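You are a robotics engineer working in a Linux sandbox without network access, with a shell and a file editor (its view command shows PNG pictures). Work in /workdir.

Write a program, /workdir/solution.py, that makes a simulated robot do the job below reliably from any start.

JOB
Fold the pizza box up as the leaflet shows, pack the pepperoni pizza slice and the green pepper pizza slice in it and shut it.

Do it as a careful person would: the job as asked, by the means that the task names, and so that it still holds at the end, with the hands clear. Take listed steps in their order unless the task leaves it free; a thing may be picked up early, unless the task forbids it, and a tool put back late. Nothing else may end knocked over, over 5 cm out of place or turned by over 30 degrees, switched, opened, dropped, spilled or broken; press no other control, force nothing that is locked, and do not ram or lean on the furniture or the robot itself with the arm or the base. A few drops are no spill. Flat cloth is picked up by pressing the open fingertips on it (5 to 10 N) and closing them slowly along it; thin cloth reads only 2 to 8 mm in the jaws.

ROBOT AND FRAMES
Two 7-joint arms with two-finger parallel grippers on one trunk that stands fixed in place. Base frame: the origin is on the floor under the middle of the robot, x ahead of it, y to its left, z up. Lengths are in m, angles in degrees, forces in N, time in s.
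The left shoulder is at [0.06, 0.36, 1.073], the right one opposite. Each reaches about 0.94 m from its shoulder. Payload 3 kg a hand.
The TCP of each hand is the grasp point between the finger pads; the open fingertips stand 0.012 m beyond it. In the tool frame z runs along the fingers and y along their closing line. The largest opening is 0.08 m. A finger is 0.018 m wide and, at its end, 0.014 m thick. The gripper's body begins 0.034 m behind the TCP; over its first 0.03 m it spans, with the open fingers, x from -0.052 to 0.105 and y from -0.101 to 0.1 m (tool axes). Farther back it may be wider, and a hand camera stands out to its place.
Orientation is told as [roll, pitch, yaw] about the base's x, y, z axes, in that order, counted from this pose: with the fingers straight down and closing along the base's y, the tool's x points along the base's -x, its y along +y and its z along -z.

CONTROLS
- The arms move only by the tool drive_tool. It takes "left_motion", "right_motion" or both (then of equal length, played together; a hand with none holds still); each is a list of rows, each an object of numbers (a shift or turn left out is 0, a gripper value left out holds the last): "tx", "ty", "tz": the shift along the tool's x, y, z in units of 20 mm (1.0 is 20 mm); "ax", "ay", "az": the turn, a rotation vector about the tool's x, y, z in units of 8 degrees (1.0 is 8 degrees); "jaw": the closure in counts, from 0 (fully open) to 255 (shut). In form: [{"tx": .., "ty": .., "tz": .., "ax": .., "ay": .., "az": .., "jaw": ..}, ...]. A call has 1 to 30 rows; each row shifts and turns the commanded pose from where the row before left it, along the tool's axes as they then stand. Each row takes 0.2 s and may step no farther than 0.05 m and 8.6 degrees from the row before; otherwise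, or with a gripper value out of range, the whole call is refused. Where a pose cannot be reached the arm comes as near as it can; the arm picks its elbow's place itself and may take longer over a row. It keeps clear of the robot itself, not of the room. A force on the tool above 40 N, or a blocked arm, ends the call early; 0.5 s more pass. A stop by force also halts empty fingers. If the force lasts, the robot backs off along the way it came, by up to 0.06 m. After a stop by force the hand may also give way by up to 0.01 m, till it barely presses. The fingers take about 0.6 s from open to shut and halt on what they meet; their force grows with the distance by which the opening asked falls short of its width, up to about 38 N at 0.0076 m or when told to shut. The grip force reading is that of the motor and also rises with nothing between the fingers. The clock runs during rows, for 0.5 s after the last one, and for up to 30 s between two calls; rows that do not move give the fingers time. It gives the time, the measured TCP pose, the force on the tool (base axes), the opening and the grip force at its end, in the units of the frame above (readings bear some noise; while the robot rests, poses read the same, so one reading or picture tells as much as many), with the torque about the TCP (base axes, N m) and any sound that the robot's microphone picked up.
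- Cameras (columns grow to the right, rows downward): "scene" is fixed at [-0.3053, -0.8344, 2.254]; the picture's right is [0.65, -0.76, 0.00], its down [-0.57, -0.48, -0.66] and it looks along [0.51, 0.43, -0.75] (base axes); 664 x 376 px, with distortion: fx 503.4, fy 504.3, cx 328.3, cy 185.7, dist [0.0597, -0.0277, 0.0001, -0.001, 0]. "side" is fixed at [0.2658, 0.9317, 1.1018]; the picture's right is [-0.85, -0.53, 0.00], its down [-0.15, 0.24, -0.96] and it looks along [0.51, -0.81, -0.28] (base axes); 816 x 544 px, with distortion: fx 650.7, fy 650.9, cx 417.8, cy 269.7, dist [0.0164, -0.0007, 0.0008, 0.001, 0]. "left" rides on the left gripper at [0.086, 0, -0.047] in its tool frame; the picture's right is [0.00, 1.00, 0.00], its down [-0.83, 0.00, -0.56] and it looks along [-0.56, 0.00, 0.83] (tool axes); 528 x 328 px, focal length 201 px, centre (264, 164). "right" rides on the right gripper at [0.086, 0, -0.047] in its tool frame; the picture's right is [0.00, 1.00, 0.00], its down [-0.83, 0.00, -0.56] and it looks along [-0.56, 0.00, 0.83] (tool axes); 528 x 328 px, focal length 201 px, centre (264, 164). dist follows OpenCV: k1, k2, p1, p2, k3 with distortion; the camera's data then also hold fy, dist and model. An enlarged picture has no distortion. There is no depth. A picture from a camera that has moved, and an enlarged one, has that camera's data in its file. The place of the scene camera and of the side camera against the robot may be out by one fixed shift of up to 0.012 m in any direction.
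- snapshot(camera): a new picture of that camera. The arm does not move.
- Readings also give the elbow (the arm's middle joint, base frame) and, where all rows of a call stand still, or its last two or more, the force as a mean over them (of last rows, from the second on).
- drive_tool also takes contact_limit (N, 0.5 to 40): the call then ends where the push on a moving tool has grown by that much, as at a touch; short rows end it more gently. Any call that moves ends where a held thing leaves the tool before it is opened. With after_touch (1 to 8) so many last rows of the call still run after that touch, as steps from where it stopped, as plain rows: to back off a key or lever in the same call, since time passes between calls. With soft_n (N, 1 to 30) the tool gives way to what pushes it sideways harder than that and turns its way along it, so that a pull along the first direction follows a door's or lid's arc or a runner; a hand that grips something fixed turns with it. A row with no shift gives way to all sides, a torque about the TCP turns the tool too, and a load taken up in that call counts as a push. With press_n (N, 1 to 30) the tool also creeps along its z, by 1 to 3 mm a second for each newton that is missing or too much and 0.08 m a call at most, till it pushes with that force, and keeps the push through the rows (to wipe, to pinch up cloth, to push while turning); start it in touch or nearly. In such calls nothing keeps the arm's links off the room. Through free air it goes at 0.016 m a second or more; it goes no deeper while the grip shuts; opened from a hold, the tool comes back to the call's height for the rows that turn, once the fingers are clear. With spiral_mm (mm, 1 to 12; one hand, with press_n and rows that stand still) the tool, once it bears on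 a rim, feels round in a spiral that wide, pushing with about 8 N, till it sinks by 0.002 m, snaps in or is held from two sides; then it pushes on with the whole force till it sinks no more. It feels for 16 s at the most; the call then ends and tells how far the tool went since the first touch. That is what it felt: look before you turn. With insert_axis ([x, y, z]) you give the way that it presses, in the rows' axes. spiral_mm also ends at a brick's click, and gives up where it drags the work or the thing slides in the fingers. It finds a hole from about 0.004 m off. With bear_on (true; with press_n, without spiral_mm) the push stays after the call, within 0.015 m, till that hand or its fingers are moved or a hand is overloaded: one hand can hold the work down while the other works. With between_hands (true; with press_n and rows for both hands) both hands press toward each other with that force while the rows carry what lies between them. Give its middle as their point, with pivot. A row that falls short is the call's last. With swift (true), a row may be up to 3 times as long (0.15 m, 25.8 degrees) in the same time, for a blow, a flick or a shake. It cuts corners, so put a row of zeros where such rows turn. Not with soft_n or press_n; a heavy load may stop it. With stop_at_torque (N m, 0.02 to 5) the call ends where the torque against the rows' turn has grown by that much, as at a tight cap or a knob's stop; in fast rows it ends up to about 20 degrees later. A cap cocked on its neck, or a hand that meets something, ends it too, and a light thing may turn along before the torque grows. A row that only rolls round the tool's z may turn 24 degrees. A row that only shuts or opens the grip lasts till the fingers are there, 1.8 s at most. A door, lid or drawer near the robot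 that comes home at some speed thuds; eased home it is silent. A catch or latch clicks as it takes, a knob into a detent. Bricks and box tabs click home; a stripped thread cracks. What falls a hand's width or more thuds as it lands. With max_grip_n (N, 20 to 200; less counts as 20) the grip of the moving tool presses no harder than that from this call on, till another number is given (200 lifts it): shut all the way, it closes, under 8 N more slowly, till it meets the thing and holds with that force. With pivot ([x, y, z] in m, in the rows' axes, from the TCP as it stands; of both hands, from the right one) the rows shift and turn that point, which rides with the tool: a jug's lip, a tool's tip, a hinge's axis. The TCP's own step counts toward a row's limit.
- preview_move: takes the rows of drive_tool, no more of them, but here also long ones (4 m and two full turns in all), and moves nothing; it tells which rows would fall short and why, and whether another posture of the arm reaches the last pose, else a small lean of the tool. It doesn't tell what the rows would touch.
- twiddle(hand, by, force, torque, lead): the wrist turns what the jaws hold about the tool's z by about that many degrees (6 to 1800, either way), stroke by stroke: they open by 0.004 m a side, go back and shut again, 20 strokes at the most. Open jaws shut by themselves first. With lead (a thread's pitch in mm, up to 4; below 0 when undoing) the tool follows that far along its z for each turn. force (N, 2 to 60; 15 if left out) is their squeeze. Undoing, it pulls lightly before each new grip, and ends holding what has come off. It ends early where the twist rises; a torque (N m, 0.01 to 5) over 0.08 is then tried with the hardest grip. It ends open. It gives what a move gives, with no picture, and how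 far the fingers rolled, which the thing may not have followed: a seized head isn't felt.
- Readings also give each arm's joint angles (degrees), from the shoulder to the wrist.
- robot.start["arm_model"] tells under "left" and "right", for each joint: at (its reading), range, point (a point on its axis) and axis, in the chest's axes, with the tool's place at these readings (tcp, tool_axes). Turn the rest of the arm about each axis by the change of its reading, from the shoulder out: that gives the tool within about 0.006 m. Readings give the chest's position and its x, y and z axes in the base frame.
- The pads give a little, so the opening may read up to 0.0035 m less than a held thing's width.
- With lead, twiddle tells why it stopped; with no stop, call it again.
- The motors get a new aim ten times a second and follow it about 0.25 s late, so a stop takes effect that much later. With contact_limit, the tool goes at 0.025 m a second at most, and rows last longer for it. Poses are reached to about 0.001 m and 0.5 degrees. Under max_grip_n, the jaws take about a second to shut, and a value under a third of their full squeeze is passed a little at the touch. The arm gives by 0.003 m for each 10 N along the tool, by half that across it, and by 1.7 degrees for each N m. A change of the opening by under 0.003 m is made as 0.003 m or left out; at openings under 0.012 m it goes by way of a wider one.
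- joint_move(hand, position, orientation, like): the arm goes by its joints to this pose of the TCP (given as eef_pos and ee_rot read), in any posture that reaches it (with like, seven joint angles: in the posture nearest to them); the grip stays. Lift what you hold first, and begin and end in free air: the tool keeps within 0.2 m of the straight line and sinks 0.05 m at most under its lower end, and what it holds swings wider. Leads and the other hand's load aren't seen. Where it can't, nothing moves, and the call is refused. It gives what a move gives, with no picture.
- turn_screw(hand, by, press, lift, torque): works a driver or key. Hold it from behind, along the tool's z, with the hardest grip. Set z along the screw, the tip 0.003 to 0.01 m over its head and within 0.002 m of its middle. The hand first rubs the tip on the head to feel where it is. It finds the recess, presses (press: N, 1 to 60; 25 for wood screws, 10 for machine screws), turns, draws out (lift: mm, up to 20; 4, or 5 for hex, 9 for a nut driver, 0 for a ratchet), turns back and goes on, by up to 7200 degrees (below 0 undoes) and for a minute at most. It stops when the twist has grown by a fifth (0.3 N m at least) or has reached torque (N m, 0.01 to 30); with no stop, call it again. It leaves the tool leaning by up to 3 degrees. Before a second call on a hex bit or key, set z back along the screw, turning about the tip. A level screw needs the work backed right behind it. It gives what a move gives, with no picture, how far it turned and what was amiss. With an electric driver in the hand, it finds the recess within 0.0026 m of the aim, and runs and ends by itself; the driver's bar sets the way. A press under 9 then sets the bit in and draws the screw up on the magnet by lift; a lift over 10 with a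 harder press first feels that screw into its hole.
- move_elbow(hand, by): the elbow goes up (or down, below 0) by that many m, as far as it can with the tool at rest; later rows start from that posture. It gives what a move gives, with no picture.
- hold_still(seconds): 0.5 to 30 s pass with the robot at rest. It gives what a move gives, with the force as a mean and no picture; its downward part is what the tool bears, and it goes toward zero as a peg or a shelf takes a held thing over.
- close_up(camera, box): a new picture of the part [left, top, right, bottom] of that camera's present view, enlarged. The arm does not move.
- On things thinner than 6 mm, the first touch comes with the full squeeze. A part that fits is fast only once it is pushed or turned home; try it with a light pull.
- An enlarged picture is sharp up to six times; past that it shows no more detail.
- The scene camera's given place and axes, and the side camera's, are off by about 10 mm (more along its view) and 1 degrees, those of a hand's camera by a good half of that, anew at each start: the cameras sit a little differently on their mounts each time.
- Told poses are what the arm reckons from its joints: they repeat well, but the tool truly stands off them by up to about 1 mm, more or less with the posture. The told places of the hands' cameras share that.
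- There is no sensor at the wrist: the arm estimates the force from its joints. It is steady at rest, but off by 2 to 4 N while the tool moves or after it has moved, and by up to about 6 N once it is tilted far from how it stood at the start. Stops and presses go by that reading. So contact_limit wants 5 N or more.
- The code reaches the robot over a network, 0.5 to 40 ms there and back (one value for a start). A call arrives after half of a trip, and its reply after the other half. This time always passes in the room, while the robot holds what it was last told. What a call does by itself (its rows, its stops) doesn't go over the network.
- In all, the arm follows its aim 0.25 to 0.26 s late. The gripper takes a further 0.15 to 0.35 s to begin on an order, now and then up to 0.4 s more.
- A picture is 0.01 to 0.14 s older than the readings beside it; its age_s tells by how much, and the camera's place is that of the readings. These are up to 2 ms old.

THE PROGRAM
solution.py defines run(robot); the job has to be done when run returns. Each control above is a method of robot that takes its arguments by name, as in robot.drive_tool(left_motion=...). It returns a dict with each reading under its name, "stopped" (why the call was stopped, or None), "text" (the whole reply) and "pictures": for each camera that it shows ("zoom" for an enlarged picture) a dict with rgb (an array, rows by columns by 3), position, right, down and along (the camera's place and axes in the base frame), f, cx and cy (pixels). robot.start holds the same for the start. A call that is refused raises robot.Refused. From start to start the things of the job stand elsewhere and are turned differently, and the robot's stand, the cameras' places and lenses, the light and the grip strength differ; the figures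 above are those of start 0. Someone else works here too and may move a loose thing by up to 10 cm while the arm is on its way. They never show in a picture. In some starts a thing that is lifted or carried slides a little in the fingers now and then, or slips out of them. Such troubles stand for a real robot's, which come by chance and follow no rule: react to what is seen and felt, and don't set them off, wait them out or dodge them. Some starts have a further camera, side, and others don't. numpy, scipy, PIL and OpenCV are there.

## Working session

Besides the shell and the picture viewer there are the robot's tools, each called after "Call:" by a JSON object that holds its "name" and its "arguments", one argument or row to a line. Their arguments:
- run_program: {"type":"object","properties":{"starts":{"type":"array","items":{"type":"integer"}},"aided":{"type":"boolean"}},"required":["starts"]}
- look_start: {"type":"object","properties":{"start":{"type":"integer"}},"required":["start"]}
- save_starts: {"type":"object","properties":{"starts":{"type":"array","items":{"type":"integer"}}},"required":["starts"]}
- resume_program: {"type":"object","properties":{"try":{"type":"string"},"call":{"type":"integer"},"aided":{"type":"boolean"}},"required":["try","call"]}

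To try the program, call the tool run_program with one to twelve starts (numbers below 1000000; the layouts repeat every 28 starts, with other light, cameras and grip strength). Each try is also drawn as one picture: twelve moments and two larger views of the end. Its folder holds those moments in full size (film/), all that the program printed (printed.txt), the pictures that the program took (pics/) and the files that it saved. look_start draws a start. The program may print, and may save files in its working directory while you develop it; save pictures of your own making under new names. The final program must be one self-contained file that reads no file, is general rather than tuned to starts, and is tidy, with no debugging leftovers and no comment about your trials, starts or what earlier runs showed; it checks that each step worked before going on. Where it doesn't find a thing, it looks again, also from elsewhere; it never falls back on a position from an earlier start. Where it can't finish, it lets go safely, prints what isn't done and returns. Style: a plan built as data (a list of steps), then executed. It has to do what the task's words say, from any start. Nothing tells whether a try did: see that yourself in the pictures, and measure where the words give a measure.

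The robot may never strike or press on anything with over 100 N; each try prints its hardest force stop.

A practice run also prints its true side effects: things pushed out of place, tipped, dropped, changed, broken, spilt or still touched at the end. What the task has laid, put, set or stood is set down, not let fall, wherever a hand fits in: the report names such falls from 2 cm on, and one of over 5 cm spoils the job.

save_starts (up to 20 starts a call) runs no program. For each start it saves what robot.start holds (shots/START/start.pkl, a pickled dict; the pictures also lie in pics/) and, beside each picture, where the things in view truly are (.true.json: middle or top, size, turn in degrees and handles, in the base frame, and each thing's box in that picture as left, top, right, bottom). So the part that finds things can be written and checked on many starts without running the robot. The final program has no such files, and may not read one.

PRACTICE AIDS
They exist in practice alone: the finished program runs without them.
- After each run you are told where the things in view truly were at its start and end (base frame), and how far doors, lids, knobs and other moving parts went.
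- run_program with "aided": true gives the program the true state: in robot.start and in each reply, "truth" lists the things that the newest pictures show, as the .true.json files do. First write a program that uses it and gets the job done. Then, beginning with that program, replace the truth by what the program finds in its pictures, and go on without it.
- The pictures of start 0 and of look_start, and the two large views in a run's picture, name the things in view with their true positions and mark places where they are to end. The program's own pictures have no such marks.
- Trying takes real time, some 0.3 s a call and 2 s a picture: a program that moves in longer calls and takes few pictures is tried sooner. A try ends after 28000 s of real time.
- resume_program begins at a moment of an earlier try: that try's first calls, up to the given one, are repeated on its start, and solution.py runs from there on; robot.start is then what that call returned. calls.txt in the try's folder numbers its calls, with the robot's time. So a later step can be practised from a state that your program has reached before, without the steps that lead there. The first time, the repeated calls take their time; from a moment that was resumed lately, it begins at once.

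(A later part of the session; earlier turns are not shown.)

```bash
cd /workdir; cat src/h_pack.py; cat dev/x93.py; cat dev/x94.py; cat dev/mk.sh
```

```text
PLACES = (45.0, -31.0)
OVER_WALL, SUNK, WIDTH = 76.0, 3.0, 54.0


class Clasp:
    """The right hand's light hold on a slice, by its long sides."""

    hand = "right"

    def __init__(self, yaw, along=0.0, lean=0.0, tilt=0.0):
        self.yaw, self.along, self.lean, self.tilt = yaw, along, lean, tilt
        self.name, self.rest = None, None

    def pose(self, where, up=0.0, gap=None):
        """The jaws across a slice, their lowest corner a little above what it lies on."""
        R = grip(self.yaw, (U, self.lean), (V, self.tilt))
        drop = (R @ (vec(0, 0, 12) - lowest(R, 66)))[2]
        return where.pose((0, self.along, drop + up + 2 - SLICE), R, gap=gap)

    def spare(self, cell, where):
        pose = self.pose(where)
        return cell.rig.arms[self.hand].spare(pose.p, pose.R[:, 2])

    def easy(self, cell, *places):
        """Whether the arm can come down on a slice and hold it like this at each of some places, with the wrist's roll clear of its stops."""
        low, high = cell.rig.arms[self.hand].range[6] + (8, -8)
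        angles, miss = cell.rig.postures(self.hand, [self.pose(places[0], 170), *map(self.pose, places)])
        return miss < 1 and all(low < q[6] < high for q in angles)

    def felt(self, cell):
        return cell.rig.squeeze(self.hand) > 0.45

    def take(self, cell, name, then):
        """Comes down over a slice and takes hold of it."""
        rig, seen = cell.rig, cell.slices[name]
        cell.travel(self.hand, self.pose(seen, 70, 70), [self.pose(seen), self.pose(then)])
        where, score = spot_slice(cell, name, seen.origin, 20)
        if score < MATCH or np.linalg.norm((where.origin - seen.origin)[:2]) > 12 or abs(wrap(where.yaw - seen.yaw)) > 10:
            raise Trouble("the %s slice has been moved" % name)
        rig.move(self.hand, self.pose(where, 25), step=20)
        rig.move(self.hand, self.pose(where, 4), step=6)
        rig.move(self.hand, rig.settle(self.hand, self.pose(where, 3))(self.pose(where)), step=2)
        cell.hold, self.name, self.rest = self, name, where
        self.close(cell)
        return where

    def close(self, cell):
        """Closes till the jaws just bear on the slice. Asked for a millimetre less, they would chatter on it and let it slide."""
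        rig, gap = cell.rig, WIDTH - 0.7
        for _ in range(8):
            for wider in (7.2, 3.6, 0):
                rig.jaws(self.hand, gap + wider, 4)
            rig.wait(1.5)
            note(cell, self.hand, "clasp %.1f %.1f" % (gap, rig.squeeze(self.hand)))
            if rig.squeeze(self.hand) < 1:
                gap -= 0.32
            elif rig.squeeze(self.hand) < 5 and -0.2 < rig.gap(self.hand) - gap < 1.5:
                return
        raise Trouble("the jaws get no steady hold on the %s slice" % self.name)

    def draw(self, cell, goal):
        """Draws the slice along what it lies on."""
        cell.rig.move(self.hand, self.pose(self.rest, 2), self.pose(goal, 2), step=10)
        self.rest = goal

    def carry(self, cell, goal):
        """Takes the slice up, over the box's walls even if it has slid down to the fingertips, and down to a little above a goal."""
        aim = cell.rig.aim[self.hand]
        off, up, over = aim.shifted(8 * Z), *(self.pose(each, TABLE + OVER_WALL + SLICE - each.origin[2]) for each in (self.rest, goal))
        path = aim.towards(off, 4, 8) + off.towards(up, 18, 8) + up.towards(over, 35, 8) + [over] + over.towards(self.pose(goal, 18), 16, 8)
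        cell.rig.play({self.hand: path})
        self.rest = goal
        note(cell, self.hand, "carried")

    def set_down(self, cell):
        """Lowers the slice to its goal, or takes it back if it is stuck on the way. Empty jaws stay higher, as it may lie under them."""
        rig, low, cell.hold = cell.rig, self.pose(self.rest, SUNK), None
        cell.slices[self.name] = self.rest
        aim = rig.aim[self.hand]
        height = aim.p[2] - low.p[2]
        if height > 20:
            rig.move(self.hand, aim.shifted(45 * Z), low.shifted((height + 45) * Z), low.shifted(15 * Z), step=25)
        if height > 0 and self.felt(cell) and np.linalg.norm((rig.aim[self.hand].p - low.p)[:2]) < 10:
            rig.move(self.hand, low, step=5)

    def release(self, cell):
        self.set_down(cell)
        note(cell, self.hand, "down")
        cell.rig.jaws(self.hand, 60, 4)
        cell.rig.shift(self.hand, 65 * Z, step=20)


def spot_slice(cell, name, around, radius):
    """A slice near a point in a new picture, and how well it matches. It lies on the board, on the table or in the box."""
    shot = cell.view(cell.shoot(Clasp.hand))
    found, score = max((find_slice(shot, name, vec(*around[:2], TABLE + level + SLICE), radius) for level in (BOARD, 0)), key=lambda each: each[1])
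    if np.abs(cell.box.local(found.origin)[:2]).max() < 90:
        found, score = find_slice(shot, name, vec(*found.origin[:2], TABLE + CARD + SLICE), 12)
    print("SLICE", name, found.origin, found.yaw, "%.2f" % score, slicerr(cell, name, found))
    return found, score


def sight_slice(cell, name):
    """Looks at a slice from nearby. If it is not there, looks round there, along the way to the box and in the box, from several sides."""
    hand, last = Clasp.hand, cell.slices[name].origin

    def look(spot, height, radius, swing=0):
        yaw = np.degrees(np.arctan2(*(spot - cell.rig.arms[hand].points[1])[1::-1]))
        cell.travel(hand, cell.within(hand, Pose((*spot[:2], TABLE + height), grip(yaw + swing), 80)))
        found, score = spot_slice(cell, name, spot, radius)
        return found if score > MATCH else None

    searches = [(last, 260, 200), ((last + cell.box.origin) / 2, 290, 400, 35), (cell.box.origin, 240, 200), (last, 300, 450, -35)]
    found = look(last, 155, 60)
    while found is None and searches:
        rough = look(*searches.pop(0))
        found = rough and look(rough.origin, 155, 40)
    if found is None:
        raise Trouble("the %s slice is not to be seen" % name)
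    cell.slices[name] = found
    return found


def fetch_slice(cell, name):
    """Takes a far slice by its near end with a leaning hand, and draws it along the board to where the hand can stand over it."""
    where, shoulder = cell.slices[name], cell.rig.arms[Clasp.hand].points[1]
    vacated = next(iter(cell.packed.values()), where).origin
    toward = (shoulder - where.origin) * (1, 1, 0)
    for share in np.linspace(0, 1, 11):
        goal = Frame(where.origin + share * (vacated - where.origin) * (1, 1, 0) + 22 * toward / np.linalg.norm(toward), where.yaw)
        if Clasp(90).spare(cell, goal) > 30:
            break
    near = np.sign(where.local(shoulder)[1])
    clasps = [Clasp(yaw * near, along * near, -lean * near, tilt)
              for yaw, most in ((90, 35), (-90, 20)) for lean in range(10, most + 1, 5) for along in (25, 45) for tilt in (-6, 0, 6)]
    clasps.sort(key=lambda each: lack(each.spare(cell, where), 25, 5) + abs(each.lean) / 20 + abs(each.tilt) / 3 + abs(each.along) / 50)
    clasp = next((each for each in clasps if each.spare(cell, where) > 3 and each.easy(cell, where, goal)), clasps[0])
    print("FETCH", clasp.__dict__, clasp.spare(cell, where), goal.origin, Clasp(90).spare(cell, goal))
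    clasp.take(cell, name, goal)
    clasp.draw(cell, goal)
    clasp.release(cell)


def slice_place(box, v, yaw=90):
    """Where a slice is to lie in the box, turned so that a clasp's jaws close along the box."""
    return Frame(box.point(0, v, CARD + SLICE + 0.7), box.yaw - yaw)


def pack_strokes(cell):
    return [(Clasp.hand, [Clasp(90).pose(slice_place(LOCAL, v))]) for v in PLACES[len(cell.packed):]]


def pack_slice(cell):
    """Lays the nearer of the slices that are left into the box, and sees that it lies there."""
    hand, v = Clasp.hand, PLACES[len(cell.packed)]
    name = max((each for each in SLICES if each not in cell.packed), key=lambda each: Clasp(90).spare(cell, cell.slices[each]))
    cell.aside(other(hand))
    for _ in range(3):
        where = sight_slice(cell, name)
        if Clasp(90).spare(cell, where) > 5:
            break
        fetch_slice(cell, name)
    clasp = Clasp(min((-90, 90), key=lambda yaw: abs(wrap(where.yaw + yaw - 40))))
    goal = slice_place(cell.box, v, clasp.yaw)
    where = clasp.take(cell, name, goal)
    clasp.carry(cell, goal)
    clasp.release(cell)
    cell.rig.move(hand, clasp.pose(slice_place(cell.box, 10, clasp.yaw), 135, 80), step=20)
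    cell.look(hand)
    found, score = spot_slice(cell, name, cell.box.origin, 70)
    cell.slices[name] = found if score > MATCH else where
    off = np.abs([*cell.box.local(found.origin)[:2] - (0, v), wrap(2 * (found.yaw - goal.yaw)) / 2])
    print("PLACED", off)
    if score < MATCH or (off > (24, 18, 14)).any():
        raise Trouble("the %s slice does not lie in its place in the box" % name)
    cell.packed[name] = where
    if len(cell.packed) == len(SLICES):
        cell.room.low = BOARD
VERBOSE=0
_wait=Rig.wait
def wait(s,t):
    a='%.1f/%.1f'%(s.gap('right'),s.squeeze('right')); _wait(s,t); print('[%.1f: %s > %.1f/%.1f]'%(s.aim['right'].gap,a,s.gap('right'),s.squeeze('right')),end=' ')
Rig.wait=wait
def run(robot):
    cell=Cell(robot); rig=cell.rig; cell.park('left')
    name=max(SLICES,key=lambda each: Clasp(90).spare(cell, cell.slices[each]))
    where=sight_slice(cell,name)
    clasp=Clasp(min((-90, 90), key=lambda yaw: abs(wrap(where.yaw + yaw - 40)))); clasp.name=name
    home=where; rng=np.random.default_rng(1)
    cell.travel('right', clasp.pose(where, 70, 70), [clasp.pose(where)])
    def truth():
        rig.call('snapshot',camera='right'); t=rig.T[name+' pizza slice']; return Frame(1000*np.array(t['centre'])+5*Z,t['yaw']),t['tilt']
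    for k in range(20):
        where,_=truth(); e=rng.normal(size=3)*(1.5,2,0.7)
        where=Frame(where.point(e[0],e[1],0),where.yaw+e[2])
        rig.move('right', clasp.pose(where, 25,70), clasp.pose(where, 4), step=12)
        rig.move('right', rig.settle('right', clasp.pose(where, 3))(clasp.pose(where)), step=2)
        clasp.close(cell)
        aim=rig.aim['right']
        z0=rig.pose('right').p[2]-where.origin[2]
        off,up=aim.shifted(8*Z),aim.shifted(40*Z); far=up.shifted(vec(-100,0,0))
        path=aim.towards(off,4,8)+off.towards(up,18,8)+up.towards(far,35,8)+far.towards(up,35,8)+[up]*8
        n=rig.n; rig.patience=5; rig.play({'right':path})
        f,tilt=truth(); b='%.1f/%.1f'%(rig.gap('right'),rig.squeeze('right'))
        sunk=rig.pose('right').p[2]-f.origin[2]-z0
        print('|',b,'sunk %.1f tilt %d calls %d'%(sunk,tilt,rig.n-n),e)
        if sunk>15: return
        rig.move('right',clasp.pose(home,3),step=8); rig.jaws('right',62,3); rig.shift('right',40*Z)
def run(robot):
    cell=Cell(robot); rig=cell.rig; cell.park('left')
    name=max(SLICES,key=lambda each: Clasp(90).spare(cell, cell.slices[each]))
    where=sight_slice(cell,name)
    clasp=Clasp(min((-90, 90), key=lambda yaw: abs(wrap(where.yaw + yaw - 40)))); clasp.name=name
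    rng=np.random.default_rng(1)
    cell.travel('right', clasp.pose(where, 70, 70), [clasp.pose(where)])
    def rd(r): return '%s%.1f/%.1f'%('S'+r['stopped'][15:17].strip()+':' if r['stopped'] else '',rig.gap('right'),rig.squeeze('right'))
    def go(g,n): return rd(_Rig.call(rig,'drive_tool',right_motion=[dict(jaw=255*(1-g/80))]*n))
    def still(t=0.5): return rd(_Rig.call(rig,'hold_still',seconds=t))
    def truth():
        rig.call('snapshot',camera='right'); t=rig.T[name+' pizza slice']; return Frame(1000*np.array(t['centre'])+5*Z,t['yaw']),t['tilt']
    for pre,n in (((60.5,56.9),4),((70,),1),((60.5,56.9),1)):
        print('air',pre,n,[ (go(66,3),[go(p,n) for p in pre],go(53.3,n))[-1] for k in range(5)])
    rig.move('right', clasp.pose(where, 25,70), clasp.pose(where, 4), step=12)
    true=rig.settle('right', clasp.pose(where, 3))
    for pre,n in (((),1),((60.5,56.9),1),((60.5,56.9),4),((58,),1)):
      for k in range(8):
        where,_=truth(); e=rng.normal(size=3)*(1.5,6,0.7)
        rig.move('right',true(clasp.pose(Frame(where.point(e[0],e[1],0),where.yaw+e[2]),0,66)),step=4)
        print(pre,n,[go(p,n) for p in pre],go(53.3,n),still(),still(),still(1),e); go(66,2)
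#!/bin/bash
# mk.sh driver.py [statefile]
cd /workdir; { cat src/[a-y]_*.py dev/armmodel.txt
if [ -n "$2" ]; then echo "STATE='$(cat $2)'; N0=$((10#$(basename $2 .b64 | tr -d a-z))); AIDED=True"; else echo "STATE=None; N0=0; AIDED=False"; fi
cat dev/hooks.py $1; } > solution.py; python3 -m py_compile solution.py
```

```bash
cd /workdir; cat src/a_base.py; cat src/i_plan.py; wc -l src/*
```

```text
import copy
import re
from collections import Counter, namedtuple
from functools import partial

import cv2
import numpy as np
from scipy.optimize import least_squares
from scipy.spatial.transform import Rotation

# Lengths are in millimetres and angles in degrees, except in calls to the robot.
HANDS = ("left", "right")
U, V, Z = np.eye(3)
DOWN = np.diag([-1.0, 1.0, -1.0])
CRAMPED, STRETCHED = 240.0, 719.0
PATIENCE = 10


class Trouble(Exception):
    """A step could not be done."""


class Stopped(Trouble):
    """The robot ended a move early."""


def vec(*xyz):
    return np.array(xyz, float)


def turn(axis, angle):
    return cv2.Rodrigues(np.asarray(axis, float) * np.radians(angle))[0]


def cos(angle):
    return np.cos(np.radians(angle))


def sin(angle):
    return np.sin(np.radians(angle))


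def wrap(angle):
    return (angle + 180.0) % 360.0 - 180.0


class Pose:
    """A place and orientation of the TCP, and the opening of the jaws (None keeps it)."""

    def __init__(self, p, R, gap=None):
        self.p, self.R, self.gap = np.array(p, float), R, gap

    def shifted(self, by, gap=None):
        return Pose(self.p + by, self.R, self.gap if gap is None else gap)

    def back(self, by, gap=None):
        return self.shifted(-by * self.R[:, 2], gap)

    def towards(self, other, step, angle):
        """Poses in even steps along the straight way to another pose."""
        rv = Rotation.from_matrix(self.R.T @ other.R).as_rotvec()
        n = int(np.ceil(max(np.linalg.norm(other.p - self.p) / step, np.degrees(np.linalg.norm(rv)) / angle, 1)))
        return [Pose(self.p + (other.p - self.p) * k / n, self.R @ Rotation.from_rotvec(rv * k / n).as_matrix(), other.gap)
                for k in range(1, n + 1)]


class Arm:
    """Kinematics of one arm, used to choose postures with the elbow up and out."""

    def __init__(self, model, chest, chest_axes, outward):
        A = np.array(chest_axes, float).T
        self.at = np.array(model["at"], float)
        self.range = np.array(model["range"], float)
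        self.points = 1000 * (np.array(model["point"]) @ A.T + chest)
        self.axes = np.array(model["axis"]) @ A.T
        self.axes /= np.linalg.norm(self.axes, axis=1)[:, None]
        self.tcp = 1000 * (A @ model["tcp"] + chest)
        self.tool = Rotation.from_matrix(A @ np.array(model["tool_axes"]).T).as_matrix()
        self.outward = outward

    def forward(self, q):
        """The joints' points and axes, and the tool's place and orientation."""
        turns = Rotation.from_rotvec(self.axes * np.radians(q - self.at)[:, None]).as_matrix()
        R, t, points, axes = np.eye(3), np.zeros(3), [], []
        for step, point, axis in zip(turns, self.points, self.axes):
            points.append(R @ point + t)
            axes.append(R @ axis)
            R, t = R @ step, t + R @ (point - step @ point)
        return np.array(points), np.array(axes), R @ self.tcp + t, R @ self.tool

    def compliance(self, q):
        """How far the tool gives, in millimetres for each newton."""
        points, axes, p, R = self.forward(np.array(q, float))
        J = np.cross(axes, (p - points) / 1000).T
        return J @ np.diag([0.45, 0.45, 0.58, 0.58, 1.0, 1.0, 1.0]) @ J.T + 0.2 * np.eye(3) + 0.12 * np.outer(R[:, 2], R[:, 2])

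    def span(self, p, along):
        """How far the wrist is from the shoulder with the TCP at these places and the fingers in this direction."""
        wrist = p - 207 * along - self.points[1]
        lengthwise = (wrist * along).sum(axis=-1)
        return np.hypot(np.linalg.norm(wrist - lengthwise[..., None] * along, axis=-1) - 88, lengthwise)

    def spare(self, p, along):
        """How much farther the arm could stretch."""
        return STRETCHED - self.span(p, along)

    def posture(self, pose, swivel=15.0, near=None, margin=4.0):
        """Joint angles for a pose (next to given ones, if any), and by how much they miss it."""
        def misfit(q):
            points, _, p, R = self.forward(q)
            reach, upper = points[4] - points[0], points[3] - points[0]
            side = np.cross(Z, reach) * self.outward
            side /= np.linalg.norm(side)
            up = np.cross(reach, side) * self.outward / np.linalg.norm(reach)
            swing = np.degrees(np.arctan2(upper @ side, upper @ up))
            twist = np.degrees(Rotation.from_matrix(R @ pose.R.T).as_rotvec())
            return np.r_[p - pose.p, 2 * twist, 0.02 * (swing - swivel), 0.002 * q[[0, 2, 4]]]

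        low, high = self.range[:, 0] + margin, self.range[:, 1] - margin
        best = None
        for guess in [vec(0, 15, 0, 110, 0, 55, roll) for roll in (-45, -150, 60)] if near is None else [near]:
            fit = least_squares(misfit, np.clip(guess, low + 0.1, high - 0.1), bounds=(low, high), x_scale=30.0, max_nfev=60)
            if best is None or fit.cost < best.cost:
                best = fit
            if best.cost < 0.1:
                break
        return best.x, np.linalg.norm(best.fun[:6])


class Rig:
    """The two arms: keeps what they were told and what they last read."""

    def __init__(self, robot):
        self.robot = robot
        self.read = robot.start
        chest, axes = np.array(self.read["chest position"]), self.read["chest axes"]
        self.arms = {h: Arm(self.read["arm_model"][h], chest, axes, 1 if h == "left" else -1) for h in HANDS}
        self.aim = {h: self.pose(h) for h in HANDS}
        self.clicks, self.patience = 0, PATIENCE

    def call(self, name, **args):
        reply = getattr(self.robot, name)(**args)
        self.clicks += sum(line.count("click") for line in reply["text"].splitlines() if "heard" in line)
        if "left_eef_pos" in reply:
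            self.read = reply
        return reply

    def pose(self, hand):
        R = Rotation.from_euler("xyz", self.read[hand + "_ee_rot"], degrees=True).as_matrix() @ DOWN
        return Pose(1000 * np.array(self.read[hand + "_eef_pos"]), R)

    def force(self, hand):
        return np.array(self.read[hand + "_wrist_force"], float)

    def squeeze(self, hand):
        return self.read[hand + "_grip_force"]

    def gap(self, hand):
        return 1000 * self.read[hand + "_grip_width"]

    def give(self, hand, push):
        """How far beyond a thing the aim has to lie for the tool to push it with this force."""
        return self.arms[hand].compliance(self.read[hand + "_joint angles"]) @ push

    def rows(self, hand, poses):
        last, rows = self.aim[hand], []
        for pose in poses:
            shift = last.R.T @ (pose.p - last.p) / 20
            twist = np.degrees(Rotation.from_matrix(last.R.T @ pose.R).as_rotvec()) / 8
            row = {k: round(float(x), 5) for k, x in zip(("tx", "ty", "tz", "ax", "ay", "az"), (*shift, *twist))}
            if pose.gap is not None:
                row["jaw"] = float(np.clip(255 * (1 - pose.gap / 80), 0, 255))
            rows.append(row)
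            last = pose
        return rows

    def line(self, hand, poses, step=40.0, angle=8.0):
        """The rows' poses from the hand's present aim through the given poses."""
        out = [self.aim[hand]]
        for pose in poses:
            out += out[-1].towards(pose, step, angle)
        return out[1:]

    def play(self, paths, carrying=False):
        """Plays one path of poses for each given hand. Card that springs out of the jaws ends it only if it is being carried."""
        n = max(map(len, paths.values()))
        paths = {h: path + [path[-1]] * (n - len(path)) for h, path in paths.items()}
        parts = {h: path[:30] for h, path in paths.items()}
        reply = self.call("drive_tool", **{h + "_motion": self.rows(h, part) for h, part in parts.items()})
        self.aim.update({h: part[-1] for h, part in parts.items()})
        if "held thing" in (reply["stopped"] or "") and self.patience > 0 and not carrying:
            row = min(int(re.search(r"row (\d+)", reply["stopped"]).group(1)), n - 1)
            rest = {h: paths[h][row:] if h in paths else [self.aim[h].shifted(0)] for h in HANDS}
            self.aim, self.patience = {h: self.pose(h) for h in HANDS}, self.patience - 1
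            self.play({h: self.line(h, path[:1], 10, 4) for h, path in rest.items()})
            return self.play({h: rest[h] for h in paths})
        self.confirm(reply, paths)
        if n > 30:
            self.play({h: path[30:] for h, path in paths.items()}, carrying)

    def confirm(self, reply, hands):
        if reply["stopped"]:
            self.aim = {h: self.pose(h) for h in HANDS}
            raise Stopped(reply["stopped"])
        if "out of reach" in reply["text"]:
            self.aim.update({h: self.pose(h) for h in hands})
            raise Trouble("a pose was out of reach")

    def move(self, hand, *poses, step=40.0, angle=8.0, carrying=False):
        self.play({hand: self.line(hand, poses, step, angle)}, carrying)

    def shift(self, hand, by, gap=None, step=40.0):
        self.move(hand, self.aim[hand].shifted(by, gap), step=step)

    def jaws(self, hand, gap, rows=3):
        self.play({hand: [self.aim[hand].shifted(0, gap)] * rows})

    def wait(self, seconds):
        self.call("hold_still", seconds=seconds)

    def postures(self, hand, poses, swivel=15.0, margin=4.0):
        """Joint angles for poses that follow each other, with the elbow up and out, and the worst miss."""
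        best = ([], np.inf)
        for order in (-1, 1):
            angles, misses = [None], []
            for pose in poses[::order]:
                q, miss = self.arms[hand].posture(pose, swivel, angles[-1], margin)
                angles.append(q)
                misses.append(miss)
            best = min(best, (angles[1:][::order], max(misses)), key=lambda each: each[1])
            if best[1] < 1:
                break
        return best

    def swing(self, hand, pose, q):
        """Goes by the joints to a pose in a given posture."""
        angles = Rotation.from_matrix(pose.R @ DOWN).as_euler("xyz", degrees=True)
        reply = self.call("joint_move", hand=hand, position=(pose.p / 1000).tolist(), orientation=angles.tolist(), like=q.tolist())
        self.aim[hand] = Pose(pose.p, pose.R)
        self.confirm(reply, [hand])

    def settle(self, hand, pose):
        """Moves the aim so that the hand's reading comes to a pose. Gives the pose's correction as a function."""
        now, aim = self.pose(hand), self.aim[hand]
        offset, twist = aim.p - now.p, aim.R @ now.R.T

        def corrected(other):
            return Pose(other.p + offset, twist @ other.R, other.gap)

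        self.move(hand, corrected(pose), step=3.0)
        return corrected

    def touch(self, hand, pose):
        """Lowers the hand onto what it should meet at a pose. Gives how much higher it met it."""
        self.move(hand, pose.shifted(10 * Z), step=20)
        self.play({hand: self.line(hand, [pose.shifted(2 * Z)], 4) + pose.shifted(2 * Z).towards(pose.shifted(self.give(hand, -6 * Z) - Z), 1.2, 8)})
        return self.pose(hand).p[2] - pose.p[2]


class Frame:
    """A set of axes u, v, z. On the box, u runs across it, v toward its lid and z up from the table."""

    def __init__(self, origin, axes):
        self.origin = np.array(origin, float)
        self.axes = axes if np.ndim(axes) else turn(Z, axes)
        self.yaw = np.degrees(np.arctan2(self.axes[1, 0], self.axes[0, 0]))

    def point(self, *at):
        return self.origin + self.axes @ vec(*at)

    def way(self, *along):
        return self.axes @ vec(*along)

    def local(self, p):
        return (np.asarray(p) - self.origin) @ self.axes

    def turned(self, about, axis, angle):
        """These axes, turned about a line through one of their points."""
        R = turn(axis, angle)
        return Frame(self.point(*(about - R @ about)), self.axes @ R)

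    def pose(self, at, R, spot=(0, 0, 12), gap=None):
        """The pose that brings a spot of the tool to a point, with the orientation R in these axes."""
        return Pose(self.point(*(vec(*at) - R @ vec(*spot))), self.axes @ R, gap)


def tool(along, camera):
    """The orientation with the fingers along one direction and the camera toward another."""
    z = vec(*along) / np.linalg.norm(along)
    y = np.cross(z, camera)
    y /= np.linalg.norm(y)
    return np.c_[np.cross(y, z), y, z]


def grip(yaw, *leans):
    """Fingers down, turned about z and then leant about further axes. At yaw 0 the jaws close along v."""
    R = turn(Z, yaw) @ DOWN
    for axis, angle in leans:
        R = turn(axis, angle) @ R
    return R


def lowest(R, gap):
    """The middle of the fingertips' lowest corner, edge or face, in tool axes."""
    corners = np.array([(x, y, 12) for x in (-9, 9) for y in (-gap / 2 - 14, gap / 2 + 14)], float)
    height = corners @ R[2]
    return corners[height < height.min() + 0.05].mean(axis=0)


def between(keys, step):
    """Rows of numbers from key to key, changing by no more than a step."""
    keys = np.array(keys, float)
    return [a + (b - a) * k for a, b in zip(keys, keys[1:]) for k in np.linspace(0, 1, int(np.max(np.abs(b - a) / step)) + 2)[1:]]


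def stepped(make, keys):
    """A path through keys along which the opening changes in steps that the jaws can follow."""
    path = []
    for a, b in zip(np.array(keys, float), np.array(keys[1:], float)):
        first, last = make(*a), make(*b)
        n = max(1, round(abs(first.gap - last.gap) / 4), int(np.linalg.norm(first.p - last.p) / 12))
        for k in range(1, n + 1):
            path += [make(*(a + (b - a) * (k - lag) / n)).shifted(0, make(*(a + (b - a) * k / n)).gap) for lag in (0.7, 0.3, 0)]
    return path


# A step: what it does, the test of its being done, the hands' strokes on the box and a place of the box that suits them,
# and the shapes in which a failed attempt may leave the box.
Step = namedtuple("Step", "words action done strokes handy shapes", defaults=(None, None, ()))
GOES = 8
ACROSS, ASLANT, FACING = (630, 100, 2), (620, 150, 20), (640, 100, 85)


def sides_up(count):
    return lambda cell: sum(cell.angle(SIDES[s] + " side") >= UPRIGHT for s in SIDES) >= count or "right" in cell.calibrated


def folded(least, *names):
    return lambda cell: cell.angle(*names) >= least


def lid_raised(cell):
    return cell.angle(*LID) >= 24 or cell.angle("left wing") >= 35


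def lid_shut(cell):
    return cell.angle(*LID) >= SHUT and cell.angle("flap") >= 70


def ears_step(words, e):
    return Step(words, partial(fold_ears, e=e), lambda cell: min(map(cell.angle, ears(e))) > 60, partial(ear_strokes, e=e), ACROSS, ear_shapes(e))


def rim_step(name, pinch, handy):
    return Step("bend the lid's " + name, partial(bend_rim, name=name, pinch=pinch), folded(35, name),
                partial(rim_strokes, name=name, pinch=pinch), handy, [{name: angle} for angle in (0, 30, 60)])


SIDE_SHAPES = [{SIDES[s] + " side": angle} for s in SIDES for angle in (15, 40, 80)]
PLAN = [
    Step("find the box and the slices", lambda cell: cell.survey(), lambda cell: cell.room is not None),
    Step("gauge the left camera", lambda cell: cell.calibrate("left"), lambda cell: "left" in cell.calibrated),
    Step("fold up one side", fold_side, sides_up(1), shapes=SIDE_SHAPES),
    Step("fold up the other side", fold_side, sides_up(2), side_strokes, ACROSS, SIDE_SHAPES),
    Step("gauge the right camera", lambda cell: cell.calibrate("right"), lambda cell: "right" in cell.calibrated),
    ears_step("fold in the back ears", 1),
    ears_step("fold in the front ears", -1),
    Step("roll the front wall over the ears and lock it", roll_front, folded(78, "front wall"), front_strokes, ACROSS, FRONT_SHAPES),
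    Step("raise the back wall and the lid", raise_lid, lid_raised, lid_strokes, ACROSS, [swung(angle) for angle in (0, 20, 40)]),
    rim_step("flap", NEAR_PINCH, ASLANT),
    rim_step("right wing", NEAR_PINCH, FACING),
    rim_step("left wing", FAR_PINCH, FACING),
    Step("pack one slice", pack_slice, lambda cell: len(cell.packed) > 0, pack_strokes, FACING),
    Step("pack the other slice", pack_slice, lambda cell: len(cell.packed) > 1, pack_strokes, FACING),
    Step("swing the lid over with its wings inside", tuck_wings, folded(135, *LID), tuck_strokes, FACING, LID_SHAPES),
    Step("shut the lid with its flap inside", shut_lid, lid_shut, shapes=LID_SHAPES),
]


def retreat(cell):
    """Backs both hands away from the work; one that holds something goes last, and sets it down first."""
    rig = cell.rig

    def set_down(hand):
        if cell.hold and cell.hold.hand == hand:
            cell.hold.set_down(cell)

    def let_go(hand):
        if rig.aim[hand].p[2] < TABLE + 280:
            now, gap = rig.pose(hand), rig.gap(hand)
            rig.move(hand, now.back(2), step=3)
            rig.play({hand: [now.back(2 + k, min(gap + 25, 80) if gap > 0.8 else 0) for k in range(1, 6)]})
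            rig.move(hand, now.back(50), step=10)

    def rise(hand):
        rig.shift(hand, Z * max(0, TABLE + 300 - rig.aim[hand].p[2]), step=25)

    for hand in sorted(HANDS, key=lambda each: cell.hold is not None and cell.hold.hand == each):
        for action in (set_down, let_go, rise, cell.park):
            try:
                rig.patience = PATIENCE
                action(hand)
            except (Trouble, rig.robot.Refused) as trouble:
                print("While backing off: %s." % trouble)


def execute(cell, plan):
    """Does the first step that is not done, till none is left or one has taken too many goes. Gives the steps left."""
    goes, failed = Counter(), None
    while True:
        left = [step for step in plan if step is failed or not step.done(cell)]
        if not left or goes[left[0].words] >= GOES:
            return left
        step, cell.rig.patience = left[0], PATIENCE
        goes[step.words] += 1
        begin(cell, step)
        try:
            if failed:
                cell.relocate(failed.shapes)
                failed = None
                continue
            if step.strokes and cell.angle(*LID) < 70:
                later = [each.strokes(cell) for each in left[1:] if each.handy == step.handy]
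                arrange(cell, step.strokes(cell), later, step.handy, 7 + 2 * goes[step.words])
            if not step.done(cell):
                step.action(cell)
        except (Trouble, ValueError, cell.rig.robot.Refused) as trouble:
            print("Could not %s: %s." % (step.words, trouble))
            failed = failed or (step if cell.room else None)
            retreat(cell)


def run(robot):
    cell = Cell(robot)
    left = execute(cell, PLAN)
    retreat(cell)
    print("Not done: %s." % "; ".join(step.words for step in left) if left else "The box is folded, packed and shut.")
  324 src/a_base.py
   42 src/b_box.py
  243 src/c_see.py
  234 src/d_cell.py
  164 src/e_place.py
  148 src/e_side.py
  178 src/f_tray.py
  196 src/g_lid.py
  180 src/h_pack.py
  113 src/i_plan.py
 1822 total
```

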